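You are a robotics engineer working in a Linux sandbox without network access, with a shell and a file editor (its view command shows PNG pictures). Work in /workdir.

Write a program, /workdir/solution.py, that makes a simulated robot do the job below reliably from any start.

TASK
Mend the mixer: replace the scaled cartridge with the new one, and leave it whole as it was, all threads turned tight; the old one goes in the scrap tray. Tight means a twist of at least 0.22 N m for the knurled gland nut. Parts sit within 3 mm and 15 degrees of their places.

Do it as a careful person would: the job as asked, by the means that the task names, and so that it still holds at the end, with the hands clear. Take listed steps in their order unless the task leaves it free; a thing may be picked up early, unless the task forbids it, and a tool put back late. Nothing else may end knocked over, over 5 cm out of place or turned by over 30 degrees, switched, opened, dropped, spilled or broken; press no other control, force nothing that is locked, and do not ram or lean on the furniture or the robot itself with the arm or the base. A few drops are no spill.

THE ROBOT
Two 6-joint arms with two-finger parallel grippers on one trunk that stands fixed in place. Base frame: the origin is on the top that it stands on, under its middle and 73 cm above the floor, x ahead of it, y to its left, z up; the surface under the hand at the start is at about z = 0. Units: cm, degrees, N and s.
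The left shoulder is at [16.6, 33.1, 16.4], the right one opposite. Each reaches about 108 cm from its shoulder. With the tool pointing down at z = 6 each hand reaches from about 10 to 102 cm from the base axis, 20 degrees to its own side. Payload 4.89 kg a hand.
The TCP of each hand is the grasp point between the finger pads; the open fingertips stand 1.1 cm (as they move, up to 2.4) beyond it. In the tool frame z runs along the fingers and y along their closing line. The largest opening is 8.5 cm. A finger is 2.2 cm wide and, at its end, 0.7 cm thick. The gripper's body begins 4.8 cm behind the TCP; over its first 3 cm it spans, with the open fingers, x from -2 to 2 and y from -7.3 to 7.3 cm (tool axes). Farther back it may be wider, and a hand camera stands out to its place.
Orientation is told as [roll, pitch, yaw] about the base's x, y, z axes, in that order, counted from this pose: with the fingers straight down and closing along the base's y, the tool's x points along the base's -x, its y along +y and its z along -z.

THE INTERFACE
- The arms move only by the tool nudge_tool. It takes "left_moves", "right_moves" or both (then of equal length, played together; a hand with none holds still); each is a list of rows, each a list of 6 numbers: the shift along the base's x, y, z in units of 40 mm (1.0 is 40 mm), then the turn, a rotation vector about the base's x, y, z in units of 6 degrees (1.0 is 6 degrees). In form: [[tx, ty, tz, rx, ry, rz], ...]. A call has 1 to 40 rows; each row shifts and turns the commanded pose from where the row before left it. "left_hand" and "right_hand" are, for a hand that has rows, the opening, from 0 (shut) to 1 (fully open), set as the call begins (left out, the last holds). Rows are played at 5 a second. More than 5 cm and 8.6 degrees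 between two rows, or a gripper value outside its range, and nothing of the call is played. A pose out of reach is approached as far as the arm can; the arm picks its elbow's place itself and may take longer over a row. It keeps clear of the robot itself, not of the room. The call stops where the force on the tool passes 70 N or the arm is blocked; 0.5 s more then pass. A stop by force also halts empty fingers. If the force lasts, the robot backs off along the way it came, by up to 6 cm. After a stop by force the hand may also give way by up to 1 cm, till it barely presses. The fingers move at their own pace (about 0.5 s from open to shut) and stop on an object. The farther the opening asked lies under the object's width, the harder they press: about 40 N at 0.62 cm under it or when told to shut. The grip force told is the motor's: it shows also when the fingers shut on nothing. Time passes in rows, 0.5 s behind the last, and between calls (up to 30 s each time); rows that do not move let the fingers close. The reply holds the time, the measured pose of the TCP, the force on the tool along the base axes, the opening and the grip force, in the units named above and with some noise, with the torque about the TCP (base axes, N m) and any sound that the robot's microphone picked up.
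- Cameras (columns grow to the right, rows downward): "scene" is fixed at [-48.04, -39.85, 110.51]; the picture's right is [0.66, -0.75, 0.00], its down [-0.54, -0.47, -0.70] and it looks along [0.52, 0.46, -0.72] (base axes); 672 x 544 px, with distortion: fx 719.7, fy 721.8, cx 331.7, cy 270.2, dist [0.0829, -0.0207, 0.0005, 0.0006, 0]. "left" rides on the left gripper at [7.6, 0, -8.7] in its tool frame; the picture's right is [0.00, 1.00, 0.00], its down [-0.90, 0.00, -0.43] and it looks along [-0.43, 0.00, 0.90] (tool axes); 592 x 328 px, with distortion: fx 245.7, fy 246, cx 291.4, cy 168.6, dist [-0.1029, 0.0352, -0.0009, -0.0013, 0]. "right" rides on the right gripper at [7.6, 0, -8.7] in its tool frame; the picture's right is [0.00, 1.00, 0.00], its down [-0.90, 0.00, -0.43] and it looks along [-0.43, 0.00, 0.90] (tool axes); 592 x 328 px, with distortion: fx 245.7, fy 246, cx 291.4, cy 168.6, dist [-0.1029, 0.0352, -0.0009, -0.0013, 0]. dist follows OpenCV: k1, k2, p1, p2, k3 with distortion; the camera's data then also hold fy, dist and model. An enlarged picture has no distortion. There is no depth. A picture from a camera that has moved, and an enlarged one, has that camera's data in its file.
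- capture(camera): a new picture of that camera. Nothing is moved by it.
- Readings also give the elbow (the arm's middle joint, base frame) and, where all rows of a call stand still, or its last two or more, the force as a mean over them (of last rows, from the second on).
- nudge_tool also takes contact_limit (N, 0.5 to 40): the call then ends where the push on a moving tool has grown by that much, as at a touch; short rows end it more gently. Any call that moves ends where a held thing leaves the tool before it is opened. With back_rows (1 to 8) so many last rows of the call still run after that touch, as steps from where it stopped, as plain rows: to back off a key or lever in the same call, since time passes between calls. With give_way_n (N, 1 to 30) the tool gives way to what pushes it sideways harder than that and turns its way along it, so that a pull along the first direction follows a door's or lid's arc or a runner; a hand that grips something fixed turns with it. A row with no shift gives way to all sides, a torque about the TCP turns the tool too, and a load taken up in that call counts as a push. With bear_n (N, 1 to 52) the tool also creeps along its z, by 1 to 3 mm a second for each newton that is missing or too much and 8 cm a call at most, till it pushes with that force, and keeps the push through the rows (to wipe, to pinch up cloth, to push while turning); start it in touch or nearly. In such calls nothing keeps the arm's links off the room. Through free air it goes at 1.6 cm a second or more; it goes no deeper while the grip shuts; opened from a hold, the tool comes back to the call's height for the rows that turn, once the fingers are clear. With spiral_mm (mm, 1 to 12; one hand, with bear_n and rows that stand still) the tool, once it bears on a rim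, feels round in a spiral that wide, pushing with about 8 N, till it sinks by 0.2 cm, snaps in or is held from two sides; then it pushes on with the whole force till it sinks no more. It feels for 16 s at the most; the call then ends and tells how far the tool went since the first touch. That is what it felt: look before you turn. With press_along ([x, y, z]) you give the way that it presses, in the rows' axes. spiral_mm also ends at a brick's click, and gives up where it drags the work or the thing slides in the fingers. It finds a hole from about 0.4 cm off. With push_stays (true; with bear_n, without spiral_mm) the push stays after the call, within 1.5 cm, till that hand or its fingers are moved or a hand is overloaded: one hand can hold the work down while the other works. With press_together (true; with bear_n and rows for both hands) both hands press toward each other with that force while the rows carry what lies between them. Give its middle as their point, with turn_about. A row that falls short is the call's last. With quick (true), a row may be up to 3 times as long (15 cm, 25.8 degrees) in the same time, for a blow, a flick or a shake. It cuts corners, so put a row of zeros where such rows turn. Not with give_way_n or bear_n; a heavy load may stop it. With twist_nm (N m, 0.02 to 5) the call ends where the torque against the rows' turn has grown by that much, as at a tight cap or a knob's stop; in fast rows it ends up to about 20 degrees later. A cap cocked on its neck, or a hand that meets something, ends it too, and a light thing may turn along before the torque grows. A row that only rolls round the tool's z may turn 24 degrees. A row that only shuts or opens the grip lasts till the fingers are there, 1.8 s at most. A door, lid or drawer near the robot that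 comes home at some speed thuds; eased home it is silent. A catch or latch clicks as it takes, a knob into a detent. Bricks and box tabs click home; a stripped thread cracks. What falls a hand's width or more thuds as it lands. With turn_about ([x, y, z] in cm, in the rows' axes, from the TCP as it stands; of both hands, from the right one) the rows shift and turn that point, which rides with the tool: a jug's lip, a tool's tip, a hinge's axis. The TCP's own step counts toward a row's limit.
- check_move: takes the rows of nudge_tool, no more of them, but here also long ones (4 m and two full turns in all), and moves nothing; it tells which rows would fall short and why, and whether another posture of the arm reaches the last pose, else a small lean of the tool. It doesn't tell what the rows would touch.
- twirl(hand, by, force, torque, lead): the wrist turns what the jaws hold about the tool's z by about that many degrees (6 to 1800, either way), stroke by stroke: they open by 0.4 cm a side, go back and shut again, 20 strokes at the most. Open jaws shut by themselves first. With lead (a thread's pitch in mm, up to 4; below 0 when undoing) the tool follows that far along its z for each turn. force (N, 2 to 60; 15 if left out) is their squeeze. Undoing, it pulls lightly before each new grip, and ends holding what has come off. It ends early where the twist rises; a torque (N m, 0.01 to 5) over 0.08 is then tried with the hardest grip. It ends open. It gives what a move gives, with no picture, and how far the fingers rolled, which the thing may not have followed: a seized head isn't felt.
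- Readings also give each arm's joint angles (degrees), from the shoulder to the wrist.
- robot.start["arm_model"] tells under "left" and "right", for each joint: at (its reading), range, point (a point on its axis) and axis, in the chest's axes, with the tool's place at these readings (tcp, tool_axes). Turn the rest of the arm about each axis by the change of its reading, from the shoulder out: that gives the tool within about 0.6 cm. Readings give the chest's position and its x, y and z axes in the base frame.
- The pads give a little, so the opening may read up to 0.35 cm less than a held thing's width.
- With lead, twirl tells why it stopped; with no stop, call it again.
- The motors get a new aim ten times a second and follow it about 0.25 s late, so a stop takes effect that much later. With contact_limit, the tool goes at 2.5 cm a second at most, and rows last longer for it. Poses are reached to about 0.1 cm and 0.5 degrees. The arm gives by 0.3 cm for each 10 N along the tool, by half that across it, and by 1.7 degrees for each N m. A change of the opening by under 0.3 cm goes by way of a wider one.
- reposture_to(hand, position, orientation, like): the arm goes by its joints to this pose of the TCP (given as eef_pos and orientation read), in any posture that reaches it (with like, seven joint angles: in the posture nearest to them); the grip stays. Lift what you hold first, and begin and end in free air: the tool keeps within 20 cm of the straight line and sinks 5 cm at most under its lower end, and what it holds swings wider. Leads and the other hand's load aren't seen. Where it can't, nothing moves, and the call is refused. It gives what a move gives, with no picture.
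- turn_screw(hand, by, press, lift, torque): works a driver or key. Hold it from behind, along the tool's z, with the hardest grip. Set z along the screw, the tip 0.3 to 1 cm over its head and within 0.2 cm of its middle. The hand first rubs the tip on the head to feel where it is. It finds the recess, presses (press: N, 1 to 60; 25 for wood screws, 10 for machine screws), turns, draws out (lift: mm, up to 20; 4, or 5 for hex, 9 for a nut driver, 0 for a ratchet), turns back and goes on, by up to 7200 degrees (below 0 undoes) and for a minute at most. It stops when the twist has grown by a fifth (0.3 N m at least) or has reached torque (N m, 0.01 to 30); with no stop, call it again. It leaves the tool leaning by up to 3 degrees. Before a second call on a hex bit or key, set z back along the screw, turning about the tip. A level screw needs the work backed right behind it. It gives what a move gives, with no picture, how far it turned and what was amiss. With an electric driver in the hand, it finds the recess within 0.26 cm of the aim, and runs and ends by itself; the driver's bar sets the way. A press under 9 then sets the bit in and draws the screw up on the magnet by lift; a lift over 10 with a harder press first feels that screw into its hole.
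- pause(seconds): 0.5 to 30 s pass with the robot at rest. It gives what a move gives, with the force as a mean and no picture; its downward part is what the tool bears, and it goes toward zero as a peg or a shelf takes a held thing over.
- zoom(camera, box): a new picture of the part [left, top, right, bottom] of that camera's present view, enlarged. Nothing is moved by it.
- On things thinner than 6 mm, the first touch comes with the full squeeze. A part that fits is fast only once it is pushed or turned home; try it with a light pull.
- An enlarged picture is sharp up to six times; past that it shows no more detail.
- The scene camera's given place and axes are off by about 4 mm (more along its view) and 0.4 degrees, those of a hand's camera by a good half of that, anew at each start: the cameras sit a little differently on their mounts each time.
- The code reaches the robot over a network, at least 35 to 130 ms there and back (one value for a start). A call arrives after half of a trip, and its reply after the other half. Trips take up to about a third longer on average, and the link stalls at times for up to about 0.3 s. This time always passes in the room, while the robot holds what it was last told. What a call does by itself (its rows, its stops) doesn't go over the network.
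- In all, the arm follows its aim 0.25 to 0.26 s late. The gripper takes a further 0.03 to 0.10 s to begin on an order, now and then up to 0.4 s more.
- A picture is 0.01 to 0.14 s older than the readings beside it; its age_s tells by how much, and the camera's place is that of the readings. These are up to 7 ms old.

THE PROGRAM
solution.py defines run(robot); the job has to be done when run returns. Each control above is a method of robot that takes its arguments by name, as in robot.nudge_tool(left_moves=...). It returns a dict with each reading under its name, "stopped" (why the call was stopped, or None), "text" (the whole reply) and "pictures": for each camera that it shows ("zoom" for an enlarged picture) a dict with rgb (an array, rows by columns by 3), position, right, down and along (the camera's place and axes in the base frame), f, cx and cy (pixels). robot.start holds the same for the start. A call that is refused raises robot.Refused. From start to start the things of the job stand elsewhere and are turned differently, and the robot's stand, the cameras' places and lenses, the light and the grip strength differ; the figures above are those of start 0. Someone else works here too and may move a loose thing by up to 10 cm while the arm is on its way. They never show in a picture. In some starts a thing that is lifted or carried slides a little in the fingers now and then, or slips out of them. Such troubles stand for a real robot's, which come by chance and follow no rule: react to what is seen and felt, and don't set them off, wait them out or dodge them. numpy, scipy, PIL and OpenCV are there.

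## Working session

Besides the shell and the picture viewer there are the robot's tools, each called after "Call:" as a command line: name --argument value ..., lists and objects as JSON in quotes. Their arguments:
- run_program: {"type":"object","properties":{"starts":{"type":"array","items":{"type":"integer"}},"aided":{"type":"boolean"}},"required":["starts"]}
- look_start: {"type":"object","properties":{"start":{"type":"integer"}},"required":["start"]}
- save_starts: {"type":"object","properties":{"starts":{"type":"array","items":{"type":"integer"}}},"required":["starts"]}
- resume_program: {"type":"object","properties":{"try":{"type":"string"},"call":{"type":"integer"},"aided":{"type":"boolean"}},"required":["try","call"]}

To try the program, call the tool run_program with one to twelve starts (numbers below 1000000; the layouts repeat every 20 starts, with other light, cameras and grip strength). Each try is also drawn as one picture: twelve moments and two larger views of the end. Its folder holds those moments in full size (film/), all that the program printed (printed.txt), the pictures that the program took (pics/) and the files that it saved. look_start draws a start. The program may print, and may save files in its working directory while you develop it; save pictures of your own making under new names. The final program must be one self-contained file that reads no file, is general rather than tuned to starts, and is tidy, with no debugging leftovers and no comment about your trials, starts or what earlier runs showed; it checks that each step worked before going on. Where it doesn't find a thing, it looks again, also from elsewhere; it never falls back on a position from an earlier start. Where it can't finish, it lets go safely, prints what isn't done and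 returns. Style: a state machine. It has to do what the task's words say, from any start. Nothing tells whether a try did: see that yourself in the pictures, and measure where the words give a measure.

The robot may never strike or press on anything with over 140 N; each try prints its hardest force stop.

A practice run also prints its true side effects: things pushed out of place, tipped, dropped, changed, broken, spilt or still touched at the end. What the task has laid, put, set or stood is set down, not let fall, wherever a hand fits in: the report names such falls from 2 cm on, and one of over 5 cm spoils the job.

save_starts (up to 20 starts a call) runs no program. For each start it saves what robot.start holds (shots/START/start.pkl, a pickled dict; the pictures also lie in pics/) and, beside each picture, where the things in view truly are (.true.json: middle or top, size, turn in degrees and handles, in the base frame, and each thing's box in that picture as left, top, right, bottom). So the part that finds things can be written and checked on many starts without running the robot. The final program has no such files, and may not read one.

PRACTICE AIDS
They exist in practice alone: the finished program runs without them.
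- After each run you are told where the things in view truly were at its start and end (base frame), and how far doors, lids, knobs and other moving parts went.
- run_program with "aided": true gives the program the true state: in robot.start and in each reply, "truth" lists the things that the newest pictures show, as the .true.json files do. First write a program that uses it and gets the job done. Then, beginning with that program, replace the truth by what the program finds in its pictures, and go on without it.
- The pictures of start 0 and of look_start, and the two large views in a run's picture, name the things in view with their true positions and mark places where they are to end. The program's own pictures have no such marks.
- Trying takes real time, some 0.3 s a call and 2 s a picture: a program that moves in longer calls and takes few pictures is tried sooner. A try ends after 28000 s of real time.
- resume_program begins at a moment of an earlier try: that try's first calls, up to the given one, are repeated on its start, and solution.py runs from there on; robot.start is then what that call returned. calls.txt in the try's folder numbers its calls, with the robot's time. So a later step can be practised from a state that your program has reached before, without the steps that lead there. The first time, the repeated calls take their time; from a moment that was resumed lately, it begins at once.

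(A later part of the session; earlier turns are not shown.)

View /workdir/runs/061_start512/film.png

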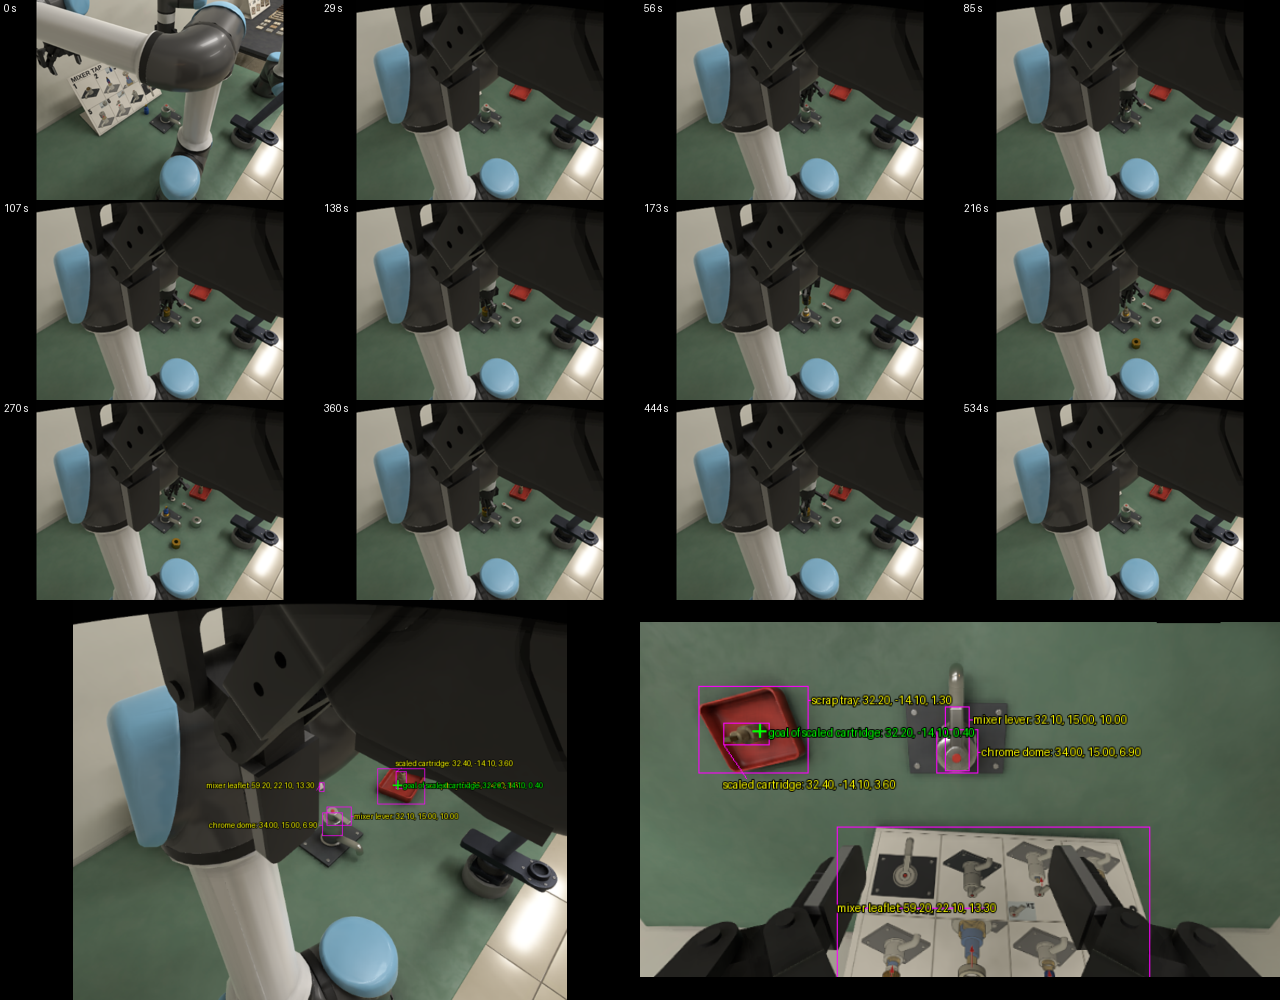

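```bash
cd /workdir; grep -h -B4 -A2 "passe[sd] 70\|70 N" runs/036_start244/log.txt runs/046_start455/log.txt | cut -c1-420; 
cat > solution.py <<'EOF'
def run(robot):
    def show(tag, r):
        print(tag, r['t'], r['right_eef_pos'], r['right_orientation'], 'F', r['right_contact_force'], 'T', r['right_ft_torque'], 'w', r['right_width'], 'gf', r['right_gripper_force'], r['stopped'])
    show('start', robot.start)
    print(robot.start['text'][-500:])
    for i in range(5):
        show('shut', robot.nudge_tool(right_moves=[[0]*6], right_hand=0))
        show('open', robot.nudge_tool(right_moves=[[0]*6], right_hand=6.05/8.5))
EOF
```

```text
##    refit ring 0.89 foot [ 38.92 -14.97   0.  ] tilt 0 yaw -0 | err [ 0.02  0.03 -0.02] tilt 0 dyaw -0 (0.2s)
## GRIP ring-mix 1 t 317.0
226 nudge {moves: 1, hand: 0.58} t=318.2 p=[38.91, -14.93, 4.1] o=[0.0, -0.2, 0.3] F=[0.2, 0.7, 0.0] T=0.01 w=4.91 gf=0.0 
227 nudge {moves: 6, contact_limit: 6} t=320.0 p=[38.98, -14.94, 2.31] o=[0.0, -0.1, 0.3] F=[-0.2, -0.4, 0.8] T=0.0 w=4.91 gf=0.0 
228 nudge {moves: 1, hand: 0.0} t=321.0 p=[38.98, -14.94, 2.36] o=[0.0, -0.1, 0.3] F=[-0.1, 0.7, -0.6] T=0.0 w=2.89 gf=12.4 stops so far: 1, the hardest at 70 N | stopped in row 1 (right hand): the force on the tool passed its limit at 70 N (the readings are from after the stop); the commanded pose is now the measured one
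## Gave up: the arm was stopped: stopped in row 1 (right hand): the force on the tool passed its limit at 70 N (the readings are from after the stop); the commanded pose is now the measured one.
## RETIRE ring-mix 0 t 321.0
229 nudge {moves: 7, hand: 1.0} t=323.0 p=[39.12, -14.89, 30.05] o=[-0.2, -0.3, 0.4] F=[-0.1, 0.6, -0.1] T=0.0 w=8.53 gf=0.1 stops so far: 1, the hardest at 70 N
## Not done: pressure ring fitted to the mixer; gland nut fitted to the mixer; dome fitted to the mixer; lever fitted to the mixer.
## t 323.0 real 480 extra: reco:lever-tab#67 sear:lever-tab#70
--
##    find_on_mixer dome 0.69 foot [23.99  5.    5.03] tilt 0 yaw 0 | err [-0.02  0.    0.08] tilt 0 dyaw 0 (0.1s)
## GRIP dome-tab 1 t 86.8
74 nudge {moves: 1, hand: 0.79} t=87.7 p=[24.03, 5.06, 12.3] o=[0.0, 0.1, -0.3] F=[0.2, 0.3, -0.2] T=0.05 w=6.75 gf=0.1 
75 nudge {moves: 13, contact_limit: 6} t=90.9 p=[23.99, 5.08, 8.53] o=[0.0, 0.1, -0.3] F=[-0.4, 0.2, 0.9] T=0.01 w=6.75 gf=0.1 
76 nudge {moves: 1, hand: 0.0} t=91.8 p=[23.98, 5.01, 8.53] o=[-0.2, 0.1, -0.3] F=[0.6, -0.7, 0.8] T=0.04 w=4.71 gf=28.1 stops so far: 1, the hardest at 70 N | stopped in row 1 (right hand): the force on the tool passed its limit at 70 N (the readings are from after the stop); the commanded pose is now the measured one
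77 nudge {moves: 1, hand: 0.79} t=92.8 p=[23.98, 5.0, 8.53] o=[-0.1, 0.1, -0.3] F=[-0.5, 0.4, 0.0] T=-0.02 w=6.7 gf=0.0 stops so far: 1, the hardest at 70 N
78 nudge {moves: 6} t=94.5 p=[23.99, 5.01, 14.49] o=[-0.1, 0.1, -0.3] F=[-0.3, -0.9, 0.1] T=0.01 w=6.7 gf=0.3 stops so far: 1, the hardest at 70 N
## SEARCH dome-tab 1 t 94.5
80 nudge {moves: 1} t=95.4 p=[24.0, 4.99, 15.99] o=[-0.1, 0.1, -0.3] F=[-1.0, -0.6, -0.5] T=-0.02 w=6.7 gf=0.1 stops so far: 1, the hardest at 70 N
81 nudge {moves: 1, hand: 1.0} t=96.2 p=[23.93, 4.93, 17.94] o=[-0.1, 0.1, -0.3] F=[-1.0, -1.0, -0.4] T=0.0 w=8.52 gf=0.0 stops so far: 1, the hardest at 70 N
82 zoom search_dome-tab
##    find_on_mixer dome 0.74 foot [23.98  4.99  4.91] tilt 0 yaw 0 | err [-0.02 -0.01 -0.04] tilt 0 dyaw 0 (0.1s)
## APPROACH dome-tab 2 t 96.2
84 nudge {moves: 5, hand: 1.0} t=98.0 p=[23.98, 5.01, 16.0] o=[0.1, 0.1, -30.1] F=[-1.1, -0.4, 0.6] T=0.06 w=8.52 gf=0.0 stops so far: 1, the hardest at 70 N
85 nudge {moves: 1} t=98.8 p=[23.99, 5.0, 15.46] o=[-0.1, 0.1, -30.1] F=[0.3, 0.0, 0.5] T=0.01 w=8.52 gf=0.1 stops so far: 1, the hardest at 70 N
86 zoom approach_dome-tab
##    find_on_mixer dome 0.71 foot [23.99  4.99  5.02] tilt 0 yaw 0 | err [-0.01 -0.01  0.07] tilt 0 dyaw 0 (0.1s)
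87 nudge {moves: 4, hand: 0.79} t=100.3 p=[23.96, 4.95, 12.26] o=[-0.1, 0.1, -30.1] F=[-0.3, -1.7, -0.2] T=0.03 w=6.69 gf=0.1 stops so far: 1, the hardest at 70 N
88 zoom approach_dome-tab
##    find_on_mixer dome 0.64 foot [23.99  5.    5.01] tilt 0 yaw 0 | err [-0.01  0.01  0.06] tilt 0 dyaw 0 (0.1s)
## GRIP dome-tab 2 t 100.3
89 nudge {moves: 1, hand: 0.79} t=101.2 p=[24.02, 5.03, 12.28] o=[-0.1, 0.1, -30.1] F=[-0.6, -0.3, 0.1] T=-0.01 w=6.69 gf=0.0 stops so far: 1, the hardest at 70 N
90 nudge {moves: 13, contact_limit: 6} t=104.4 p=[24.01, 5.02, 8.5] o=[0.0, 0.1, -30.1] F=[0.8, 0.4, -0.1] T=-0.02 w=6.69 gf=0.0 stops so far: 1, the hardest at 70 N
91 nudge {moves: 1, hand: 0.0} t=105.9 p=[24.01, 5.0, 8.52] o=[-0.2, 0.1, -30.1] F=[-0.2, 0.1, 0.2] T=-0.01 w=4.81 gf=27.6 stops so far: 1, the hardest at 70 N
## LIFT dome-tab 1 t 105.9
92 nudge {moves: 5} t=107.5 p=[24.02, 4.99, 9.97] o=[-0.2, 0.1, -30.1] F=[0.2, 0.3, -0.5] T=-0.03 w=4.81 gf=27.3 heard: pop | stops so far: 1, the hardest at 70 N
93 nudge {moves: 5} t=109.0 p=[23.97, 5.0, 16.03] o=[-0.2, 0.1, -30.1] F=[0.7, 0.1, -0.3] T=-0.01 w=4.81 gf=27.7 stops so far: 1, the hardest at 70 N
94 zoom lift_dome-tab
##    find_in_hand dome 0.67 foot [23.95  5.   12.52] tilt 0 yaw 0 | err [-0.05  0.   -0.03] tilt 0 dyaw 0 (0.1s)
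## SET_DOWN dome-tab 1 t 109.0
97 nudge {moves: 5} t=111.0 p=[29.07, -9.02, 15.88] o=[0.1, 0.1, -0.1] F=[-0.7, -0.7, -0.4] T=-0.02 w=4.81 gf=27.6 stops so far: 1, the hardest at 70 N
98 capture set_down_dome-tab
99 zoom set_down_dome-tab
##    find_in_hand dome 0.71 foot [29.05 -9.01 12.37] tilt 0 yaw 30 | err [-0.05 -0.02  0.02] tilt 0 dyaw 0 (0.2s)
100 nudge {moves: 7} t=113.4 p=[28.9, -8.93, 5.51] o=[0.0, 0.1, -0.2] F=[-0.2, -0.5, -0.8] T=0.01 w=4.81 gf=28.4 stops so far: 1, the hardest at 70 N
101 nudge {moves: 4, contact_limit: 5} t=114.8 p=[28.95, -8.97, 4.37] o=[0.0, 0.1, -0.2] F=[0.4, 0.0, 0.0] T=0.03 w=4.81 gf=28.0 stops so far: 1, the hardest at 70 N
102 nudge {moves: 1, hand: 0.68} t=116.0 p=[29.07, -9.02, 4.11] o=[0.0, 0.1, -0.2] F=[0.5, -1.3, 0.2] T=0.03 w=5.81 gf=0.1 stops so far: 1, the hardest at 70 N
## FORCED DROP dome [29.07 -9.02  4.11] set_down_dome-tab
## RECOVER dome-tab 1 t 116.0
## The dome slipped from the fingers.
103 nudge {moves: 1, hand: 0.79} t=117.0 p=[29.07, -9.02, 4.1] o=[0.0, 0.1, -0.2] F=[-0.3, -0.1, -0.1] T=-0.02 w=6.69 gf=0.0 stops so far: 1, the hardest at 70 N
104 nudge {moves: 8} t=119.2 p=[29.05, -9.01, 16.01] o=[0.0, 0.1, -0.2] F=[0.7, 0.0, -0.7] T=0.03 w=6.69 gf=0.0 stops so far: 1, the hardest at 70 N
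105 pause {seconds: 2} t=121.8 p=[29.06, -9.01, 15.99] o=[0.0, 0.1, -0.2] F=[0.2, 0.1, -0.1] T=0.02 w=6.69 gf=0.1 stops so far: 1, the hardest at 70 N
## SEARCH dome-tab 2 t 121.8
107 nudge {moves: 6, hand: 1.0} t=123.6 p=[29.04, -9.0, 24.08] o=[-0.2, 0.1, 39.8] F=[0.3, -0.3, -0.2] T=-0.03 w=8.46 gf=0.1 stops so far: 1, the hardest at 70 N
108 capture search_dome-tab
109 zoom search_dome-tab
##    find_resting dome 0.82 foot [29.   -8.88  0.  ] tilt 0 yaw 0 | err [-0.    0.02  0.05] tilt 0 dyaw 0 (1.9s)
## APPROACH nut-tab 1 t 123.6
111 nudge {moves: 6, hand: 1.0} t=127.6 p=[23.99, 5.05, 16.02] o=[-0.5, 0.0, -0.2] F=[0.5, -0.2, 1.7] T=-0.01 w=8.46 gf=0.0 stops so far: 1, the hardest at 70 N
112 nudge {moves: 1} t=128.4 p=[23.97, 5.0, 15.46] o=[-0.2, 0.1, -0.1] F=[-0.1, 0.2, -0.7] T=-0.03 w=8.46 gf=0.0 stops so far: 1, the hardest at 70 N
113 zoom approach_nut-tab
##    find_on_mixer nut 0.78 foot [23.98  5.    5.42] tilt 0 yaw 0 | err [-0.02 -0.    0.01] tilt 0 dyaw 0 (0.1s)
114 nudge {moves: 5, hand: 0.71} t=130.2 p=[23.96, 4.96, 11.86] o=[-0.3, 0.1, -0.1] F=[0.1, -0.4, 0.4] T=-0.01 w=6.09 gf=0.0 stops so far: 1, the hardest at 70 N
115 zoom approach_nut-tab
##    find_on_mixer nut 0.73 foot [23.98  4.99  5.4 ] tilt 0 yaw 0 | err [-0.02 -0.01 -0.01] tilt 0 dyaw 0 (0.1s)
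## GRIP nut-tab 1 t 130.2
116 nudge {moves: 1, hand: 0.71} t=131.2 p=[23.96, 4.96, 11.84] o=[-0.2, 0.0, -0.1] F=[0.5, -0.9, 0.0] T=0.0 w=6.09 gf=0.1 stops so far: 1, the hardest at 70 N
117 nudge {moves: 12, contact_limit: 6} t=134.2 p=[23.94, 5.0, 8.46] o=[-0.2, 0.0, -0.1] F=[-0.4, -0.2, -0.5] T=0.02 w=6.09 gf=0.1 stops so far: 1, the hardest at 70 N
118 nudge {moves: 1, hand: 0.0} t=135.7 p=[23.94, 5.0, 8.49] o=[-0.2, 0.0, -0.1] F=[-0.2, 0.7, -0.6] T=0.09 w=4.01 gf=27.9 stops so far: 1, the hardest at 70 N
## UNSCREW nut-tab 1 t 135.7
119 nudge {moves: 1, hand: 0.71} t=136.7 p=[23.94, 5.0, 8.48] o=[-0.2, 0.0, -0.1] F=[0.1, -0.5, 0.6] T=-0.02 w=6.08 gf=0.1 stops so far: 1, the hardest at 70 N
120 nudge {moves: 6} t=138.5 p=[23.97, 5.02, 8.41] o=[0.1, -0.1, -106.3] F=[0.1, 0.2, -0.5] T=0.02 w=6.08 gf=0.1 stops so far: 1, the hardest at 70 N
121 nudge {moves: 1} t=139.2 p=[23.95, 5.01, 8.62] o=[0.1, -0.1, -106.1] F=[-0.4, 0.5, 0.0] T=0.0 w=6.08 gf=0.1 stops so far: 1, the hardest at 70 N
122 nudge {moves: 1, hand: 0.0} t=140.2 p=[23.99, 5.0, 8.66] o=[0.2, 0.0, -106.1] F=[-0.4, -1.3, 1.2] T=-0.15 w=4.04 gf=27.5 stops so far: 1, the hardest at 70 N
123 nudge {moves: 17, twist_nm: 1.2} t=144.2 p=[24.0, 5.01, 8.79] o=[0.1, -0.1, -145.9] F=[-0.8, 0.1, 6.2] T=0.01 w=4.04 gf=27.6 stops so far: 1, the hardest at 70 N
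124 nudge {moves: 7, contact_limit: 6} t=145.8 p=[24.0, 5.0, 8.79] o=[0.1, -0.1, -146.2] F=[0.4, 1.4, -0.7] T=-0.02 w=4.04 gf=27.9 stops so far: 1, the hardest at 70 N | stopped in row 5 (right hand): CONTACT
125 nudge {moves: 1, hand: 0.71} t=146.7 p=[24.01, 5.0, 8.79] o=[0.1, -0.1, -146.2] F=[0.2, 0.1, -0.3] T=-0.04 w=6.04 gf=0.2 stops so far: 1, the hardest at 70 N
126 nudge {moves: 17} t=150.7 p=[24.01, 4.98, 8.79] o=[0.0, -0.1, -106.5] F=[-0.2, -1.7, 0.3] T=0.01 w=6.04 gf=0.1 stops so far: 1, the hardest at 70 N
127 nudge {moves: 1} t=151.5 p=[24.03, 4.99, 8.63] o=[0.0, -0.1, -106.2] F=[-0.4, -0.3, 0.9] T=-0.02 w=6.04 gf=0.0 stops so far: 1, the hardest at 70 N
128 nudge {moves: 1, hand: 0.0} t=153.0 p=[24.01, 4.99, 8.67] o=[-0.1, -0.1, -106.2] F=[-1.2, -1.7, 5.1] T=0.03 w=4.04 gf=27.8 stops so far: 1, the hardest at 70 N
129 nudge {moves: 17, twist_nm: 1.2} t=157.0 p=[23.99, 5.0, 8.78] o=[0.0, 0.0, -146.0] F=[0.0, -0.9, 5.8] T=-0.02 w=4.04 gf=27.3 stops so far: 1, the hardest at 70 N
130 nudge {moves: 7, contact_limit: 6} t=158.7 p=[23.99, 5.0, 8.78] o=[0.0, 0.0, -146.2] F=[-0.6, -0.6, -0.2] T=0.01 w=4.04 gf=27.4 stops so far: 1, the hardest at 70 N | stopped in row 6 (right hand): CONTACT
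131 nudge {moves: 1, hand: 0.71} t=159.7 p=[23.99, 5.0, 8.78] o=[0.0, 0.0, -146.2] F=[-0.7, 0.1, -1.1] T=0.01 w=6.08 gf=0.1 stops so far: 1, the hardest at 70 N
132 nudge {moves: 17} t=163.7 p=[24.0, 4.98, 8.73] o=[-0.2, 0.1, -106.6] F=[-0.7, -0.8, 0.3] T=0.0 w=6.08 gf=0.0 stops so far: 1, the hardest at 70 N
133 nudge {moves: 1} t=164.4 p=[24.01, 4.99, 8.62] o=[-0.2, 0.1, -106.4] F=[0.1, -0.8, 0.2] T=-0.04 w=6.08 gf=0.0 stops so far: 1, the hardest at 70 N
134 nudge {moves: 1, hand: 0.0} t=165.9 p=[24.01, 4.99, 8.65] o=[-0.2, 0.1, -106.3] F=[-0.1, 0.4, 0.3] T=-0.01 w=4.06 gf=27.6 stops so far: 1, the hardest at 70 N
135 nudge {moves: 17, twist_nm: 1.2} t=169.9 p=[23.98, 4.99, 8.78] o=[-0.3, 0.1, -146.5] F=[-0.1, -2.1, 6.1] T=-0.03 w=4.06 gf=27.3 stops so far: 1, the hardest at 70 N
136 nudge {moves: 7, contact_limit: 6} t=171.5 p=[23.98, 4.99, 8.78] o=[-0.3, 0.1, -146.7] F=[-0.7, -1.0, 0.1] T=0.05 w=4.06 gf=27.4 stops so far: 1, the hardest at 70 N | stopped in row 5 (right hand): CONTACT
137 nudge {moves: 1, hand: 0.71} t=172.5 p=[23.98, 4.99, 8.78] o=[-0.3, 0.1, -146.7] F=[0.5, -0.4, 0.8] T=0.01 w=6.14 gf=0.1 stops so far: 1, the hardest at 70 N
138 nudge {moves: 16} t=176.2 p=[23.98, 4.95, 8.74] o=[-0.3, 0.0, -106.2] F=[-0.1, -1.6, -0.8] T=0.01 w=6.14 gf=0.0 stops so far: 1, the hardest at 70 N
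139 nudge {moves: 1} t=177.0 p=[23.97, 4.97, 8.63] o=[0.2, -0.1, -106.0] F=[-0.4, -0.5, -0.4] T=-0.02 w=6.14 gf=0.2 stops so far: 1, the hardest at 70 N
140 nudge {moves: 1, hand: 0.0} t=178.5 p=[23.98, 4.97, 8.65] o=[0.2, -0.1, -106.0] F=[-0.2, 0.0, 0.4] T=0.01 w=4.07 gf=27.7 stops so far: 1, the hardest at 70 N
141 nudge {moves: 17, twist_nm: 1.2} t=182.5 p=[23.96, 4.98, 8.7] o=[0.2, -0.1, -145.7] F=[0.4, 0.0, 3.1] T=0.01 w=4.07 gf=27.6 stops so far: 1, the hardest at 70 N
142 nudge {moves: 7, contact_limit: 6} t=184.5 p=[23.97, 5.01, 9.37] o=[0.2, -0.1, -146.1] F=[0.3, 1.3, -0.8] T=0.01 w=4.07 gf=28.2 stops so far: 1, the hardest at 70 N
## LIFT nut-tab 1 t 184.5
143 nudge {moves: 5} t=186.0 p=[24.01, 4.96, 10.91] o=[0.2, -0.1, -146.1] F=[-1.4, -0.7, -1.4] T=0.02 w=4.07 gf=27.4 stops so far: 1, the hardest at 70 N
144 nudge {moves: 4} t=187.4 p=[24.02, 4.95, 16.0] o=[0.2, -0.1, -146.1] F=[0.6, 0.3, -1.3] T=-0.01 w=4.07 gf=27.4 stops so far: 1, the hardest at 70 N
145 zoom lift_nut-tab
##    find_in_hand nut 0.70 foot [24.06  4.97 13.12] tilt 0 yaw -146 | err [ 0.06 -0.03  0.01] tilt 0 dyaw -0 (0.2s)
## SET_DOWN nut-tab 1 t 187.4
148 nudge {moves: 35} t=195.5 p=[42.86, -17.15, 15.95] o=[0.4, 0.2, -29.5] F=[-0.8, -0.5, -1.3] T=0.01 w=4.07 gf=27.8 stops so far: 1, the hardest at 70 N
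149 capture set_down_nut-tab
150 zoom set_down_nut-tab
##    find_in_hand nut 0.77 foot [ 42.8  -17.1   13.09] tilt 0 yaw -30 | err [ 0.   -0.01 -0.02] tilt 0 dyaw 0 (0.2s)
151 nudge {moves: 8} t=198.1 p=[42.84, -17.03, 4.86] o=[0.4, 0.1, -29.9] F=[-0.4, -0.1, -1.1] T=-0.03 w=4.07 gf=27.5 stops so far: 1, the hardest at 70 N
152 nudge {moves: 5, contact_limit: 5} t=199.7 p=[42.95, -17.06, 3.54] o=[0.4, 0.1, -29.9] F=[0.5, 0.1, -1.9] T=0.02 w=4.07 gf=27.5 stops so far: 1, the hardest at 70 N
153 nudge {moves: 18, contact_limit: 4} t=201.8 p=[42.9, -17.06, 2.87] o=[0.3, 0.1, -29.9] F=[1.5, 0.0, 0.9] T=0.01 w=4.07 gf=27.9 stops so far: 1, the hardest at 70 N | stopped in row 8 (right hand): CONTACT
## RELEASE nut-tab 1 t 201.8
154 nudge {moves: 1, hand: 0.71} t=202.8 p=[42.9, -17.06, 2.86] o=[0.3, 0.1, -29.9] F=[0.6, -0.2, -0.1] T=-0.03 w=6.03 gf=0.0 stops so far: 1, the hardest at 70 N
155 nudge {moves: 4} t=204.2 p=[42.8, -17.16, 8.82] o=[-0.1, 0.1, -29.9] F=[-0.1, 0.8, 0.3] T=0.02 w=6.03 gf=0.1 stops so far: 1, the hardest at 70 N
## CHECK nut-tab 1 t 204.2
156 zoom check_nut-tab
##    refit nut 0.84 foot [ 42.82 -17.02   0.  ] tilt 0 yaw -30 | err [-0.08 -0.02 -0.  ] tilt 0 dyaw 0 (0.3s)
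## APPROACH ring-tab 1 t 204.2
158 nudge {moves: 3} t=205.9 p=[42.9, -17.17, 16.2] o=[-0.1, 0.0, -29.9] F=[0.7, -0.9, 0.4] T=0.0 w=6.03 gf=0.1 stops so far: 1, the hardest at 70 N
159 nudge {moves: 8, hand: 1.0} t=208.2 p=[23.89, 4.9, 16.77] o=[-0.2, 0.0, 0.2] F=[-0.3, 0.2, -0.5] T=0.0 w=8.54 gf=0.1 stops so far: 1, the hardest at 70 N
160 zoom approach_ring-tab
##    find_on_mixer ring 0.65 foot [23.98  5.    7.2 ] tilt 0 yaw 0 | err [-0.02  0.   -0.02] tilt 0 dyaw 0 (0.1s)
161 nudge {moves: 7, hand: 0.58} t=210.3 p=[23.99, 4.99, 11.36] o=[-0.1, 0.1, 0.2] F=[-0.4, -0.4, -0.1] T=-0.03 w=4.91 gf=0.1 stops so far: 1, the hardest at 70 N
162 zoom approach_ring-tab
##    find_on_mixer ring 0.62 foot [23.98  5.    7.2 ] tilt 0 yaw 0 | err [-0.02 -0.   -0.02] tilt 0 dyaw 0 (0.1s)
## GRIP ring-tab 1 t 210.3
163 nudge {moves: 1, hand: 0.58} t=211.3 p=[23.99, 4.99, 11.39] o=[-0.1, 0.1, 0.2] F=[-0.1, -0.2, 0.1] T=-0.02 w=4.91 gf=0.2 stops so far: 1, the hardest at 70 N
164 nudge {moves: 6, contact_limit: 6} t=213.1 p=[24.01, 5.02, 9.73] o=[-0.1, 0.1, 0.2] F=[0.7, -0.5, 0.2] T=-0.01 w=4.91 gf=0.0 stops so far: 1, the hardest at 70 N
165 nudge {moves: 1, hand: 0.0} t=214.6 p=[24.01, 5.02, 9.72] o=[-0.1, 0.1, 0.2] F=[0.3, 0.5, 0.3] T=-0.02 w=2.87 gf=27.6 stops so far: 1, the hardest at 70 N
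## LIFT ring-tab 1 t 214.6
166 nudge {moves: 5} t=216.1 p=[24.03, 5.0, 11.19] o=[-0.1, 0.1, 0.2] F=[-0.1, 0.2, -0.9] T=0.0 w=2.87 gf=27.9 stops so far: 1, the hardest at 70 N
167 nudge {moves: 4} t=217.5 p=[23.96, 4.92, 16.02] o=[-0.1, 0.1, 0.2] F=[0.1, -0.8, -0.4] T=-0.03 w=2.87 gf=28.1 stops so far: 1, the hardest at 70 N
< truncated lines 131-638 >
...5.0, 8.72] o=[0.0, 0.1, 32.0] F=[0.4, -1.0, 2.3] T=0.22 w=4.08 gf=27.4 stops so far: 1, the hardest at 70 N
546 pause {seconds: 0.5} t=714.4 p=[23.99, 5.0, 8.72] o=[0.0, 0.1, 31.9] F=[-0.9, 0.6, 2.7] T=0.15 w=4.08 gf=27.6 stops so far: 1, the hardest at 70 N
547 pause {seconds: 0.5} t=715.5 p=[23.99, 5.0, 8.72] o=[0.0, 0.1, 31.9] F=[-0.5, 0.2, 4.2] T=0.14 w=4.08 gf=28.0 stops so far: 1, the hardest at 70 N
##    twist 0.25
548 nudge {moves: 1} t=716.3 p=[23.99, 5.0, 8.7] o=[-0.1, 0.1, 30.1] F=[-0.1, 0.2, 0.5] T=0.4 w=4.08 gf=28.2 stops so far: 1, the hardest at 70 N
549 pause {seconds: 0.5} t=717.4 p=[23.99, 5.0, 8.7] o=[0.0, 0.1, 29.7] F=[0.1, -1.4, 2.8] T=0.2 w=4.08 gf=27.5 stops so far: 1, the hardest at 70 N
550 pause {seconds: 0.5} t=718.4 p=[23.98, 5.0, 8.7] o=[0.0, 0.1, 29.5] F=[-0.1, -0.4, 0.6] T=0.21 w=4.08 gf=27.5 stops so far: 1, the hardest at 70 N
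551 pause {seconds: 0.5} t=719.5 p=[23.98, 5.0, 8.7] o=[0.0, 0.1, 29.4] F=[-0.3, -0.8, -0.2] T=0.27 w=4.08 gf=27.3 stops so far: 1, the hardest at 70 N
552 pause {seconds: 0.5} t=720.5 p=[23.98, 5.0, 8.69] o=[0.0, 0.1, 29.4] F=[-0.3, 0.9, -0.5] T=0.25 w=4.08 gf=28.2 stops so far: 1, the hardest at 70 N
553 pause {seconds: 0.5} t=721.6 p=[23.98, 5.0, 8.69] o=[0.0, 0.1, 29.4] F=[-0.1, 0.8, -0.6] T=0.32 w=4.08 gf=28.4 stops so far: 1, the hardest at 70 N
##    twist 0.28
554 nudge {moves: 1} t=722.4 p=[23.98, 5.0, 8.69] o=[0.0, 0.1, 27.5] F=[0.2, 0.5, 0.0] T=0.38 w=4.08 gf=27.8 stops so far: 1, the hardest at 70 N
555 pause {seconds: 0.5} t=723.4 p=[23.98, 4.99, 8.69] o=[0.0, 0.1, 27.2] F=[0.4, 0.6, 0.7] T=0.35 w=4.08 gf=28.3 stops so far: 1, the hardest at 70 N
556 pause {seconds: 0.5} t=724.5 p=[23.98, 4.99, 8.69] o=[0.0, 0.1, 27.1] F=[1.3, 1.5, -1.0] T=0.27 w=4.08 gf=28.4 stops so far: 1, the hardest at 70 N
557 pause {seconds: 0.5} t=725.6 p=[23.98, 4.99, 8.68] o=[0.0, 0.1, 27.0] F=[-0.5, 0.2, 0.5] T=0.14 w=4.08 gf=27.6 stops so far: 1, the hardest at 70 N
558 pause {seconds: 0.5} t=726.6 p=[23.97, 4.99, 8.68] o=[0.0, 0.1, 27.0] F=[-0.6, -0.3, -0.5] T=0.09 w=4.08 gf=27.9 stops so far: 1, the hardest at 70 N
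559 pause {seconds: 0.5} t=727.7 p=[23.97, 4.99, 8.68] o=[0.0, 0.1, 27.0] F=[0.2, 0.4, 0.3] T=0.16 w=4.08 gf=27.6 stops so far: 1, the hardest at 70 N
##    twist 0.23
560 nudge {moves: 1} t=728.5 p=[23.97, 4.99, 8.68] o=[0.0, 0.1, 24.9] F=[-0.2, 0.6, -0.2] T=0.27 w=4.08 gf=27.5 stops so far: 1, the hardest at 70 N
561 pause {seconds: 0.5} t=729.5 p=[23.97, 4.99, 8.67] o=[0.0, 0.2, 24.6] F=[0.1, 1.7, 0.1] T=0.22 w=4.08 gf=27.8 stops so far: 1, the hardest at 70 N
562 pause {seconds: 0.5} t=730.6 p=[23.97, 4.99, 8.67] o=[0.0, 0.2, 24.5] F=[-0.3, 0.1, 0.0] T=0.14 w=4.08 gf=28.5 stops so far: 1, the hardest at 70 N
563 pause {seconds: 0.5} t=731.6 p=[23.96, 4.99, 8.67] o=[0.0, 0.2, 24.5] F=[-1.4, -0.9, 0.7] T=0.0 w=4.08 gf=28.0 stops so far: 1, the hardest at 70 N
564 pause {seconds: 0.5} t=732.7 p=[23.96, 4.99, 8.67] o=[0.0, 0.2, 24.4] F=[-0.9, -1.5, 0.5] T=-0.08 w=4.08 gf=27.5 stops so far: 1, the hardest at 70 N
565 pause {seconds: 0.5} t=733.8 p=[23.96, 4.99, 8.67] o=[0.0, 0.2, 24.4] F=[-1.4, -1.5, 2.4] T=-0.1 w=4.08 gf=27.9 stops so far: 1, the hardest at 70 N
##    twist 0.08
## The gland nut took a twist of 0.28 N m.
## RELEASE nut-mix 1 t 733.8
566 nudge {moves: 1, hand: 0.71} t=734.7 p=[23.97, 4.99, 8.66] o=[0.0, 0.2, 24.4] F=[0.0, 0.7, 0.8] T=-0.01 w=6.04 gf=0.0 stops so far: 1, the hardest at 70 N
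567 nudge {moves: 4} t=736.1 p=[23.97, 4.95, 14.68] o=[0.0, 0.1, 24.4] F=[-0.4, -0.3, 0.0] T=0.03 w=6.04 gf=0.1 stops so far: 1, the hardest at 70 N
## CHECK nut-mix 1 t 736.1
568 zoom check_nut-mix
##    find_on_mixer nut 0.76 foot [23.98  4.99  5.43] tilt 0 yaw 0 | err [-0.02 -0.01  0.03] tilt 0 dyaw 0 (0.1s)
## APPROACH dome-mix 1 t 736.1
570 nudge {moves: 1} t=737.4 p=[23.97, 4.93, 16.08] o=[0.0, 0.1, 24.4] F=[-0.3, 0.2, 0.2] T=0.01 w=6.04 gf=0.0 stops so far: 1, the hardest at 70 N
571 nudge {moves: 5, hand: 1.0} t=739.0 p=[33.09, -8.93, 16.07] o=[0.4, 0.0, 0.4] F=[-1.0, 0.1, 1.0] T=-0.01 w=8.51 gf=0.0 stops so far: 1, the hardest at 70 N
572 nudge {moves: 3} t=740.2 p=[33.12, -9.01, 10.58] o=[0.1, -0.1, 0.5] F=[0.5, 0.6, -0.3] T=-0.04 w=8.51 gf=0.0 stops so far: 1, the hardest at 70 N
573 zoom approach_dome-mix
##    refit dome 0.85 foot [33.   -8.98 -0.  ] tilt 0 yaw 0 | err [-0.    0.02  0.05] tilt 0 dyaw 0 (0.3s)
574 nudge {moves: 5, hand: 0.79} t=742.2 p=[33.03, -8.96, 7.39] o=[0.2, -0.2, 0.5] F=[-0.2, -0.1, 0.3] T=0.0 w=6.71 gf=0.0 stops so far: 1, the hardest at 70 N
575 zoom approach_dome-mix
##    refit dome 0.83 foot [33.   -8.92 -0.  ] tilt 0 yaw 0 | err [0.   0.08 0.05] tilt 0 dyaw 0 (0.3s)
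## GRIP dome-mix 1 t 742.2
576 nudge {moves: 1, hand: 0.79} t=743.3 p=[33.03, -8.96, 7.41] o=[0.2, -0.2, 0.5] F=[0.1, 0.6, -0.1] T=0.0 w=6.71 gf=0.0 stops so far: 1, the hardest at 70 N
577 nudge {moves: 13, contact_limit: 6} t=746.5 p=[33.05, -9.01, 3.41] o=[0.2, -0.2, 0.5] F=[0.8, -0.3, -0.1] T=0.01 w=6.71 gf=0.0 stops so far: 1, the hardest at 70 N
578 nudge {moves: 1} t=747.3 p=[33.07, -8.94, 3.52] o=[0.2, -0.2, 0.5] F=[0.3, 0.2, -1.2] T=-0.05 w=6.71 gf=0.1 stops so far: 1, the hardest at 70 N
579 nudge {moves: 1, hand: 0.0} t=748.8 p=[33.07, -8.94, 3.52] o=[0.2, -0.2, 0.5] F=[0.1, -0.1, -1.0] T=0.0 w=4.75 gf=28.2 stops so far: 1, the hardest at 70 N
## LIFT dome-mix 1 t 748.8
580 nudge {moves: 6} t=750.5 p=[33.03, -8.94, 5.03] o=[0.2, -0.2, 0.5] F=[-0.4, -0.6, -1.7] T=-0.01 w=4.75 gf=27.7 stops so far: 1, the hardest at 70 N
581 nudge {moves: 5} t=752.1 p=[32.98, -8.97, 11.84] o=[0.2, -0.1, 0.5] F=[0.2, -0.1, -0.6] T=0.03 w=4.75 gf=27.3 stops so far: 1, the hardest at 70 N
582 nudge {moves: 2, hand: 0.68} t=753.1 p=[33.02, -8.89, 14.59] o=[0.2, -0.2, 0.5] F=[0.6, -0.1, -0.4] T=0.0 w=5.8 gf=0.1 stops so far: 1, the hardest at 70 N
## FORCED DROP dome [33.02 -8.89 14.59] lift_dome-mix
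## RECOVER dome-mix 1 t 753.1
## The dome slipped from the fingers.
583 nudge {moves: 1, hand: 0.79} t=754.1 p=[33.02, -8.89, 14.58] o=[0.2, -0.2, 0.5] F=[-0.1, 0.7, 0.6] T=-0.01 w=6.69 gf=0.1 stops so far: 1, the hardest at 70 N
584 nudge {moves: 1} t=754.8 p=[33.02, -8.9, 15.96] o=[-0.3, 0.0, 0.5] F=[0.0, -0.1, 0.4] T=0.03 w=6.69 gf=0.0 stops so far: 1, the hardest at 70 N
585 pause {seconds: 2} t=757.4 p=[33.01, -8.9, 15.94] o=[-0.3, 0.1, 0.5] F=[0.8, 0.1, 0.8] T=0.02 w=6.69 gf=0.1 stops so far: 1, the hardest at 70 N
## SEARCH dome-mix 1 t 757.4
587 nudge {moves: 3, hand: 1.0} t=758.6 p=[32.95, -8.92, 24.04] o=[-0.2, 0.0, 0.5] F=[-0.4, -0.2, -1.2] T=0.01 w=8.51 gf=0.0 stops so far: 1, the hardest at 70 N
588 capture search_dome-mix
589 zoom search_dome-mix
##    find_resting dome 0.86 foot [32.92 -8.88  0.  ] tilt 0 yaw 0 | err [0.02 0.02 0.05] tilt 0 dyaw 0 (1.9s)
590 zoom search_dome-mix
##    find_resting dome 0.00 None (2.4s)
## APPROACH dome-mix 2 t 758.6
592 nudge {moves: 3, hand: 1.0} t=764.7 p=[32.95, -8.89, 15.96] o=[-0.1, 0.3, -0.1] F=[0.5, -0.4, -0.1] T=-0.01 w=8.51 gf=0.1 stops so far: 1, the hardest at 70 N
593 nudge {moves: 3} t=765.9 p=[32.98, -8.91, 10.47] o=[-0.1, 0.3, -0.1] F=[0.7, 0.5, 0.2] T=0.01 w=8.51 gf=0.3 stops so far: 1, the hardest at 70 N
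594 zoom approach_dome-mix
##    refit dome 0.86 foot [32.88 -8.92  0.  ] tilt 0 yaw 0 | err [-0.02 -0.02  0.05] tilt 0 dyaw 0 (0.2s)
595 nudge {moves: 5, hand: 0.79} t=767.8 p=[32.91, -8.97, 7.26] o=[-0.1, 0.2, -0.1] F=[0.4, -0.3, 0.3] T=-0.01 w=6.71 gf=0.1 stops so far: 1, the hardest at 70 N
596 zoom approach_dome-mix
##    refit dome 0.84 foot [32.9  -8.94  0.  ] tilt 0 yaw 0 | err [ 0.   -0.04  0.05] tilt 0 dyaw 0 (0.2s)
## GRIP dome-mix 2 t 767.8
597 nudge {moves: 1, hand: 0.79} t=769.0 p=[32.9, -8.96, 7.29] o=[-0.1, 0.2, -0.1] F=[-0.4, 0.1, 0.4] T=0.01 w=6.71 gf=0.1 stops so far: 1, the hardest at 70 N
598 nudge {moves: 13, contact_limit: 6} t=772.2 p=[32.91, -8.95, 3.6] o=[-0.1, 0.2, -0.1] F=[0.0, 0.7, -0.6] T=0.02 w=6.71 gf=0.1 stops so far: 1, the hardest at 70 N
599 nudge {moves: 1, hand: 0.0} t=773.9 p=[32.89, -8.93, 3.52] o=[-0.1, 0.2, -0.1] F=[-0.2, -0.7, 0.0] T=0.01 w=4.76 gf=27.0 stops so far: 1, the hardest at 70 N
## LIFT dome-mix 2 t 773.9
600 nudge {moves: 5} t=775.4 p=[32.84, -8.98, 5.01] o=[-0.1, 0.2, -0.1] F=[-0.1, 0.2, -0.7] T=-0.03 w=4.76 gf=27.9 stops so far: 1, the hardest at 70 N
601 nudge {moves: 8} t=777.6 p=[32.9, -8.95, 16.02] o=[-0.1, 0.2, -0.1] F=[-0.3, 0.9, -0.3] T=0.03 w=4.76 gf=27.3 stops so far: 1, the hardest at 70 N
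602 zoom lift_dome-mix
##    find_in_hand dome 0.67 foot [32.9  -8.95 12.48] tilt 0 yaw -0 | err [-0.    0.05  0.03] tilt 0 dyaw 0 (0.2s)
## INSERT dome-mix 1 t 777.6
604 nudge {moves: 5} t=779.7 p=[23.97, 4.96, 15.92] o=[0.0, 0.2, 0.0] F=[0.1, 0.3, 0.2] T=-0.04 w=4.76 gf=27.2 stops so far: 1, the hardest at 70 N
605 zoom insert_dome-mix
##    find_in_hand dome 0.72 foot [23.95  4.97 12.39] tilt 0 yaw 0 | err [ 0.05 -0.04  0.04] tilt 0 dyaw 0 (0.2s)
606 nudge {moves: 2} t=780.9 p=[23.98, 5.07, 15.46] o=[-0.1, 0.2, 0.0] F=[-0.3, 0.3, 0.2] T=0.0 w=4.76 gf=28.2 stops so far: 1, the hardest at 70 N
607 zoom insert_dome-mix
##    find_in_hand dome 0.71 foot [23.96  5.07 11.94] tilt 0 yaw 0 | err [-0.04 -0.03 -0.01] tilt 0 dyaw 0 (0.2s)
608 nudge {moves: 4} t=782.6 p=[24.01, 4.96, 14.56] o=[-0.1, 0.2, 0.0] F=[-0.4, -0.4, -0.8] T=0.0 w=4.76 gf=28.3 stops so far: 1, the hardest at 70 N
609 nudge {moves: 40, contact_limit: 5} t=791.1 p=[24.03, 4.98, 8.54] o=[0.0, 0.2, 0.0] F=[0.6, 1.5, -0.1] T=0.02 w=4.76 gf=27.7 heard: snap | stops so far: 1, the hardest at 70 N
610 nudge {moves: 3, contact_limit: 5} t=792.2 p=[24.03, 4.99, 8.52] o=[-0.1, 0.2, 0.0] F=[0.1, 0.7, 0.2] T=0.02 w=4.76 gf=27.4 stops so far: 1, the hardest at 70 N | stopped in row 3 (right hand): CONTACT
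611 zoom insert_dome-mix
##    find_in_hand dome 0.54 foot [24.    4.99  5.03] tilt 0 yaw 0 | err [ 0.   -0.01  0.08] tilt 0 dyaw 0 (0.2s)
## PRESS dome-mix 1 t 792.2
612 nudge {moves: 8, bear_n: 18} t=794.6 p=[24.05, 4.99, 8.43] o=[0.0, 0.1, 0.1] F=[-1.6, -1.7, 17.2] T=0.12 w=4.73 gf=27.9 stops so far: 1, the hardest at 70 N
## RELEASE dome-mix 1 t 794.6
613 nudge {moves: 1, hand: 0.79} t=796.0 p=[24.05, 4.99, 8.42] o=[0.0, 0.1, 0.1] F=[0.8, 1.2, 0.2] T=0.0 w=6.74 gf=0.1 stops so far: 1, the hardest at 70 N
614 nudge {moves: 4} t=797.4 p=[23.97, 4.9, 13.76] o=[0.0, 0.1, 0.1] F=[0.2, -0.3, -0.6] T=0.02 w=6.74 gf=0.1 stops so far: 1, the hardest at 70 N
## CHECK dome-mix 1 t 797.4
615 zoom check_dome-mix
##    find_on_mixer dome 0.73 foot [23.99  5.    5.03] tilt 0 yaw 0 | err [-0.02  0.    0.08] tilt 0 dyaw 0 (0.1s)
## APPROACH lever-mix 1 t 797.4
617 nudge {moves: 1} t=798.5 p=[23.97, 4.89, 16.07] o=[0.0, 0.1, 0.1] F=[0.0, 0.7, -0.2] T=0.02 w=6.74 gf=0.0 stops so far: 1, the hardest at 70 N
618 nudge {moves: 4, hand: 1.0} t=799.9 p=[22.94, 19.07, 16.06] o=[-0.4, 0.2, 0.1] F=[-0.1, 0.4, 0.0] T=-0.01 w=8.52 gf=0.0 stops so far: 1, the hardest at 70 N
619 nudge {moves: 3} t=801.1 p=[22.93, 18.99, 9.64] o=[-0.2, 0.2, 0.1] F=[-0.4, 0.2, 0.9] T=0.02 w=8.52 gf=0.1 stops so far: 1, the hardest at 70 N
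620 zoom approach_lever-mix
##    refit lever 0.88 foot [23.02 19.01  0.  ] tilt 0 yaw 0 | err [-0.01  0.01 -0.03] tilt 0 dyaw 0 (0.2s)
621 nudge {moves: 6, hand: 0.54} t=803.2 p=[22.98, 19.05, 5.59] o=[-0.2, 0.2, 0.1] F=[0.3, -0.3, 0.9] T=-0.03 w=4.65 gf=0.1 stops so far: 1, the hardest at 70 N
622 zoom approach_lever-mix
##    refit lever 0.87 foot [23. 19.  0.] tilt 0 yaw 0 | err [-0.03 -0.01 -0.03] tilt 0 dyaw 0 (0.2s)
## GRIP lever-mix 1 t 803.2
623 nudge {moves: 1, hand: 0.54} t=804.3 p=[22.95, 18.98, 5.52] o=[-0.2, 0.2, 0.1] F=[-0.3, 0.5, 0.7] T=0.0 w=4.65 gf=0.0 stops so far: 1, the hardest at 70 N
624 nudge {moves: 10, contact_limit: 6} t=806.9 p=[23.0, 19.01, 2.53] o=[-0.2, 0.2, 0.1] F=[0.5, -0.1, -0.4] T=-0.02 w=4.65 gf=0.0 stops so far: 1, the hardest at 70 N
625 nudge {moves: 1, hand: 0.0} t=807.9 p=[23.01, 19.01, 2.54] o=[-0.2, 0.2, 0.1] F=[0.3, 0.0, 0.0] T=-0.02 w=2.56 gf=27.7 stops so far: 1, the hardest at 70 N
## LIFT lever-mix 1 t 807.9
626 nudge {moves: 5} t=809.5 p=[22.94, 18.99, 3.97] o=[-0.2, 0.2, 0.1] F=[0.0, 0.3, 0.3] T=-0.02 w=2.56 gf=27.7 stops so far: 1, the hardest at 70 N
627 nudge {moves: 8} t=811.6 p=[22.93, 18.98, 16.08] o=[-0.2, 0.2, 0.1] F=[-0.7, 0.8, -1.2] T=-0.01 w=2.56 gf=27.8 stops so far: 1, the hardest at 70 N
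628 zoom lift_lever-mix
##    find_in_hand lever 0.69 foot [22.92 18.97 13.57] tilt 0 yaw 0 | err [-0.01 -0.04  0.04] tilt 0 dyaw 0 (0.2s)
## INSERT lever-mix 1 t 811.6
630 nudge {moves: 4} t=813.4 p=[23.94, 4.93, 15.94] o=[-0.1, 0.5, -0.5] F=[-0.2, 0.5, -0.2] T=0.0 w=2.56 gf=27.6 stops so far: 1, the hardest at 70 N
631 zoom insert_lever-mix
##    find_in_hand lever 0.63 foot [23.91  4.92 13.42] tilt 0 yaw -1 | err [-0.01  0.04  0.  ] tilt 0 dyaw -1 (0.2s)
632 nudge {moves: 5} t=815.2 p=[24.02, 5.03, 14.55] o=[-0.1, 0.5, -0.4] F=[-0.1, 0.1, -0.1] T=0.01 w=2.56 gf=27.9 stops so far: 1, the hardest at 70 N
633 zoom insert_lever-mix
##    find_in_hand lever 0.60 foot [23.99  5.03 12.03] tilt 0 yaw -0 | err [-0.03  0.04  0.01] tilt 0 dyaw -0 (0.1s)
634 nudge {moves: 4} t=816.8 p=[24.0, 4.99, 13.48] o=[-0.2, 0.5, -0.4] F=[-1.0, -0.7, -0.8] T=0.01 w=2.56 gf=27.5 stops so far: 1, the hardest at 70 N
635 nudge {moves: 16, contact_limit: 5} t=820.6 p=[23.99, 4.99, 11.52] o=[-0.2, 0.5, -0.4] F=[-0.7, -0.6, 0.3] T=0.03 w=2.56 gf=27.4 stops so far: 1, the hardest at 70 N | stopped in row 16 (right hand): CONTACT
636 zoom insert_lever-mix
##    find_in_hand lever 0.69 foot [23.96  4.98  9.01] tilt 0 yaw -0 | err [-0.06 -0.01 -0.01] tilt 0 dyaw -0 (0.1s)
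## PRESS lever-mix 1 t 820.6
637 nudge {moves: 8, bear_n: 18} t=823.0 p=[24.0, 5.02, 11.52] o=[-0.1, 0.4, -0.4] F=[-3.3, -2.6, 15.7] T=0.0 w=2.56 gf=28.2 stops so far: 1, the hardest at 70 N
## RELEASE lever-mix 1 t 823.0
638 nudge {moves: 1, hand: 0.54} t=824.4 p=[24.0, 5.01, 11.51] o=[-0.2, 0.5, -0.4] F=[-0.5, -1.1, -0.6] T=0.0 w=4.64 gf=0.1 stops so far: 1, the hardest at 70 N
639 nudge {moves: 4} t=825.8 p=[24.0, 5.01, 16.86] o=[-0.1, 0.4, -0.4] F=[-0.5, 0.0, -0.5] T=-0.01 w=4.64 gf=0.0 stops so far: 1, the hardest at 70 N
## CHECK lever-mix 1 t 825.8
640 zoom check_lever-mix
##    find_on_mixer lever 0.75 foot [23.99  5.    9.01] tilt 0 yaw -0 | err [-0.04  0.02  0.08] tilt 2 dyaw -0 (0.2s)
## RETIRE  1 t 825.8
641 nudge {moves: 4, hand: 1.0} t=827.5 p=[24.03, 4.97, 30.05] o=[-0.1, 0.4, 0.1] F=[0.2, 1.2, -0.3] T=-0.01 w=8.53 gf=0.0 stops so far: 1, the hardest at 70 N
## Done: the mixer is whole with its new cartridge, and the scaled one is in the tray.
## t 827.5 real 1161 extra: sear:dome-tab#78 ap gr reco:dome-tab#102 sear:dome-tab#105 reco:scaled-tra#199 sear:scaled-tra#202 ap ap gr li se ap reco:new-mix#299 sear:new-mix#302 ap gr li in reco:ring-mix#347 sear:ring-mix#350 ap ap gr li reco:scaled-tab#369 sear:scaled-tab#372 appr:scaled-tab#379 gr li reco:dome-mix#582 sear:dome-mix#585 ap gr li
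```

Call:
resume_program --try "061_start512" --call 102

```text
start 512: the program ran to its end; ended at 120 s after 10 calls; force stops 1, the hardest at 70 N; side effects: none; picture: runs/062_start512/film.png
truly, at the start (base frame, cm): new cartridge middle [44.9, 18.1, 3.2], turned 87.0 degrees; mixer lever middle [32.0, 15.0, 10.0], turned -90.0 degrees; chrome dome middle [34.0, 15.0, 6.9], turned -90.0 degrees; mixer leaflet middle [59.2, 22.1, 13.3], turned -93.0 degrees; scrap tray middle [32.2, -14.1, 1.3], turned -79.0 degrees
truly, at the end (base frame, cm): new cartridge middle [44.9, 18.1, 3.2], turned 87.0 degrees; mixer lever middle [31.1, 1.0, 1.1], turned -90.0 degrees; knurled gland nut middle [34.0, 15.0, 6.9], turned -90.0 degrees; chrome dome middle [21.0, 7.0, 1.9], turned -60.0 degrees; scaled cartridge middle [34.0, 15.0, 7.2], turned -90.0 degrees; scrap tray top [32.2, -14.1, 0.4], turned -79.0 degrees; mixer leaflet middle [59.2, 22.1, 13.3], turned -93.0 degrees; scrap tray middle [32.2, -14.1, 1.3], turned -79.0 degrees
start 108.7 [33.96, 15.0, 8.5] [-0.4, -0.1, 0.2] F [0.9, 0.9, 0.2] T [0.0, -0.01, 0.0] w 4.04 gf 0.1 stopped in row 1 (right hand): the force on the tool passed its limit at 70 N (the readings are from after the stop); the commanded pose is now the measured one
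ht_width: 4.04
right_gripper_force: 0.1
right_joint angles: [51.8, 27.2, 0.0, 96.0, 122.9, 90.3, 51.6]
right_elbow: [17.49, -26.24, 54.38]
right joints allow a turn about the tool's z of: [120.0, -220.0]
chest position: [0.0, -0.01, 16.4]
chest axes: [[1.0, 0.0, 0.0], [0.0, 1.0, 0.0], [0.0, 0.0, 1.0]]
stops so far: 1, the hardest at 70 N
stopped in row 1 (right hand): the force on the tool passed its limit at 70 N (the readings are from after the stop); the commanded pose is now the measured one
shut 109.7 [33.96, 15.0, 8.52] [-0.4, -0.1, 0.2] F [-0.5, -0.9, 1.7] T [-0.21, 0.14, -0.04] w 3.99 gf 26.9 None
open 110.6 [33.96, 15.0, 8.51] [-0.4, -0.1, 0.2] F [-0.3, 0.0, 0.6] T [-0.02, -0.02, 0.01] w 6.05 gf 0.0 None
shut 112.1 [33.96, 15.0, 8.54] [-0.4, -0.1, 0.2] F [-1.3, -0.4, 0.4] T [0.25, -0.08, 0.07] w 3.98 gf 26.6 None
open 113.0 [33.96, 15.0, 8.54] [-0.4, -0.1, 0.2] F [0.2, -0.7, 0.1] T [0.03, 0.02, 0.03] w 6.08 gf 0.0 None
shut 114.5 [33.97, 15.0, 8.55] [-0.3, -0.2, 0.2] F [1.2, 1.3, -0.4] T [-0.18, 0.0, 0.06] w 4.01 gf 26.7 None
open 115.5 [33.97, 15.0, 8.54] [-0.3, -0.2, 0.2] F [0.0, -0.2, -0.1] T [0.0, 0.01, -0.01] w 6.09 gf 0.2 None
shut 116.9 [33.96, 15.0, 8.55] [-0.3, -0.2, 0.2] F [0.0, -1.1, 1.5] T [0.27, -0.09, 0.04] w 3.99 gf 26.9 None
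open 117.9 [33.95, 15.01, 8.45] [-0.3, -0.2, 0.2] F [-0.8, 1.3, 0.3] T [0.02, -0.03, -0.02] w 6.08 gf 0.1 None
shut 119.3 [33.97, 15.02, 8.55] [-0.3, -0.2, 0.2] F [0.6, 0.4, 0.3] T [-0.12, -0.1, 0.02] w 3.99 gf 26.6 None
open 120.3 [33.97, 15.02, 8.55] [-0.3, -0.2, 0.2] F [-0.2, -0.6, -0.7] T [-0.01, -0.03, 0.02] w 6.08 gf 0.0 None
```

```bash
cd /workdir; cp solution.py dev/probe2.txt; cp dev/final_a.txt solution.py; md5sum solution.py
```

```text
36e2212a1d7a78237322c2533b53d700  solution.py
```

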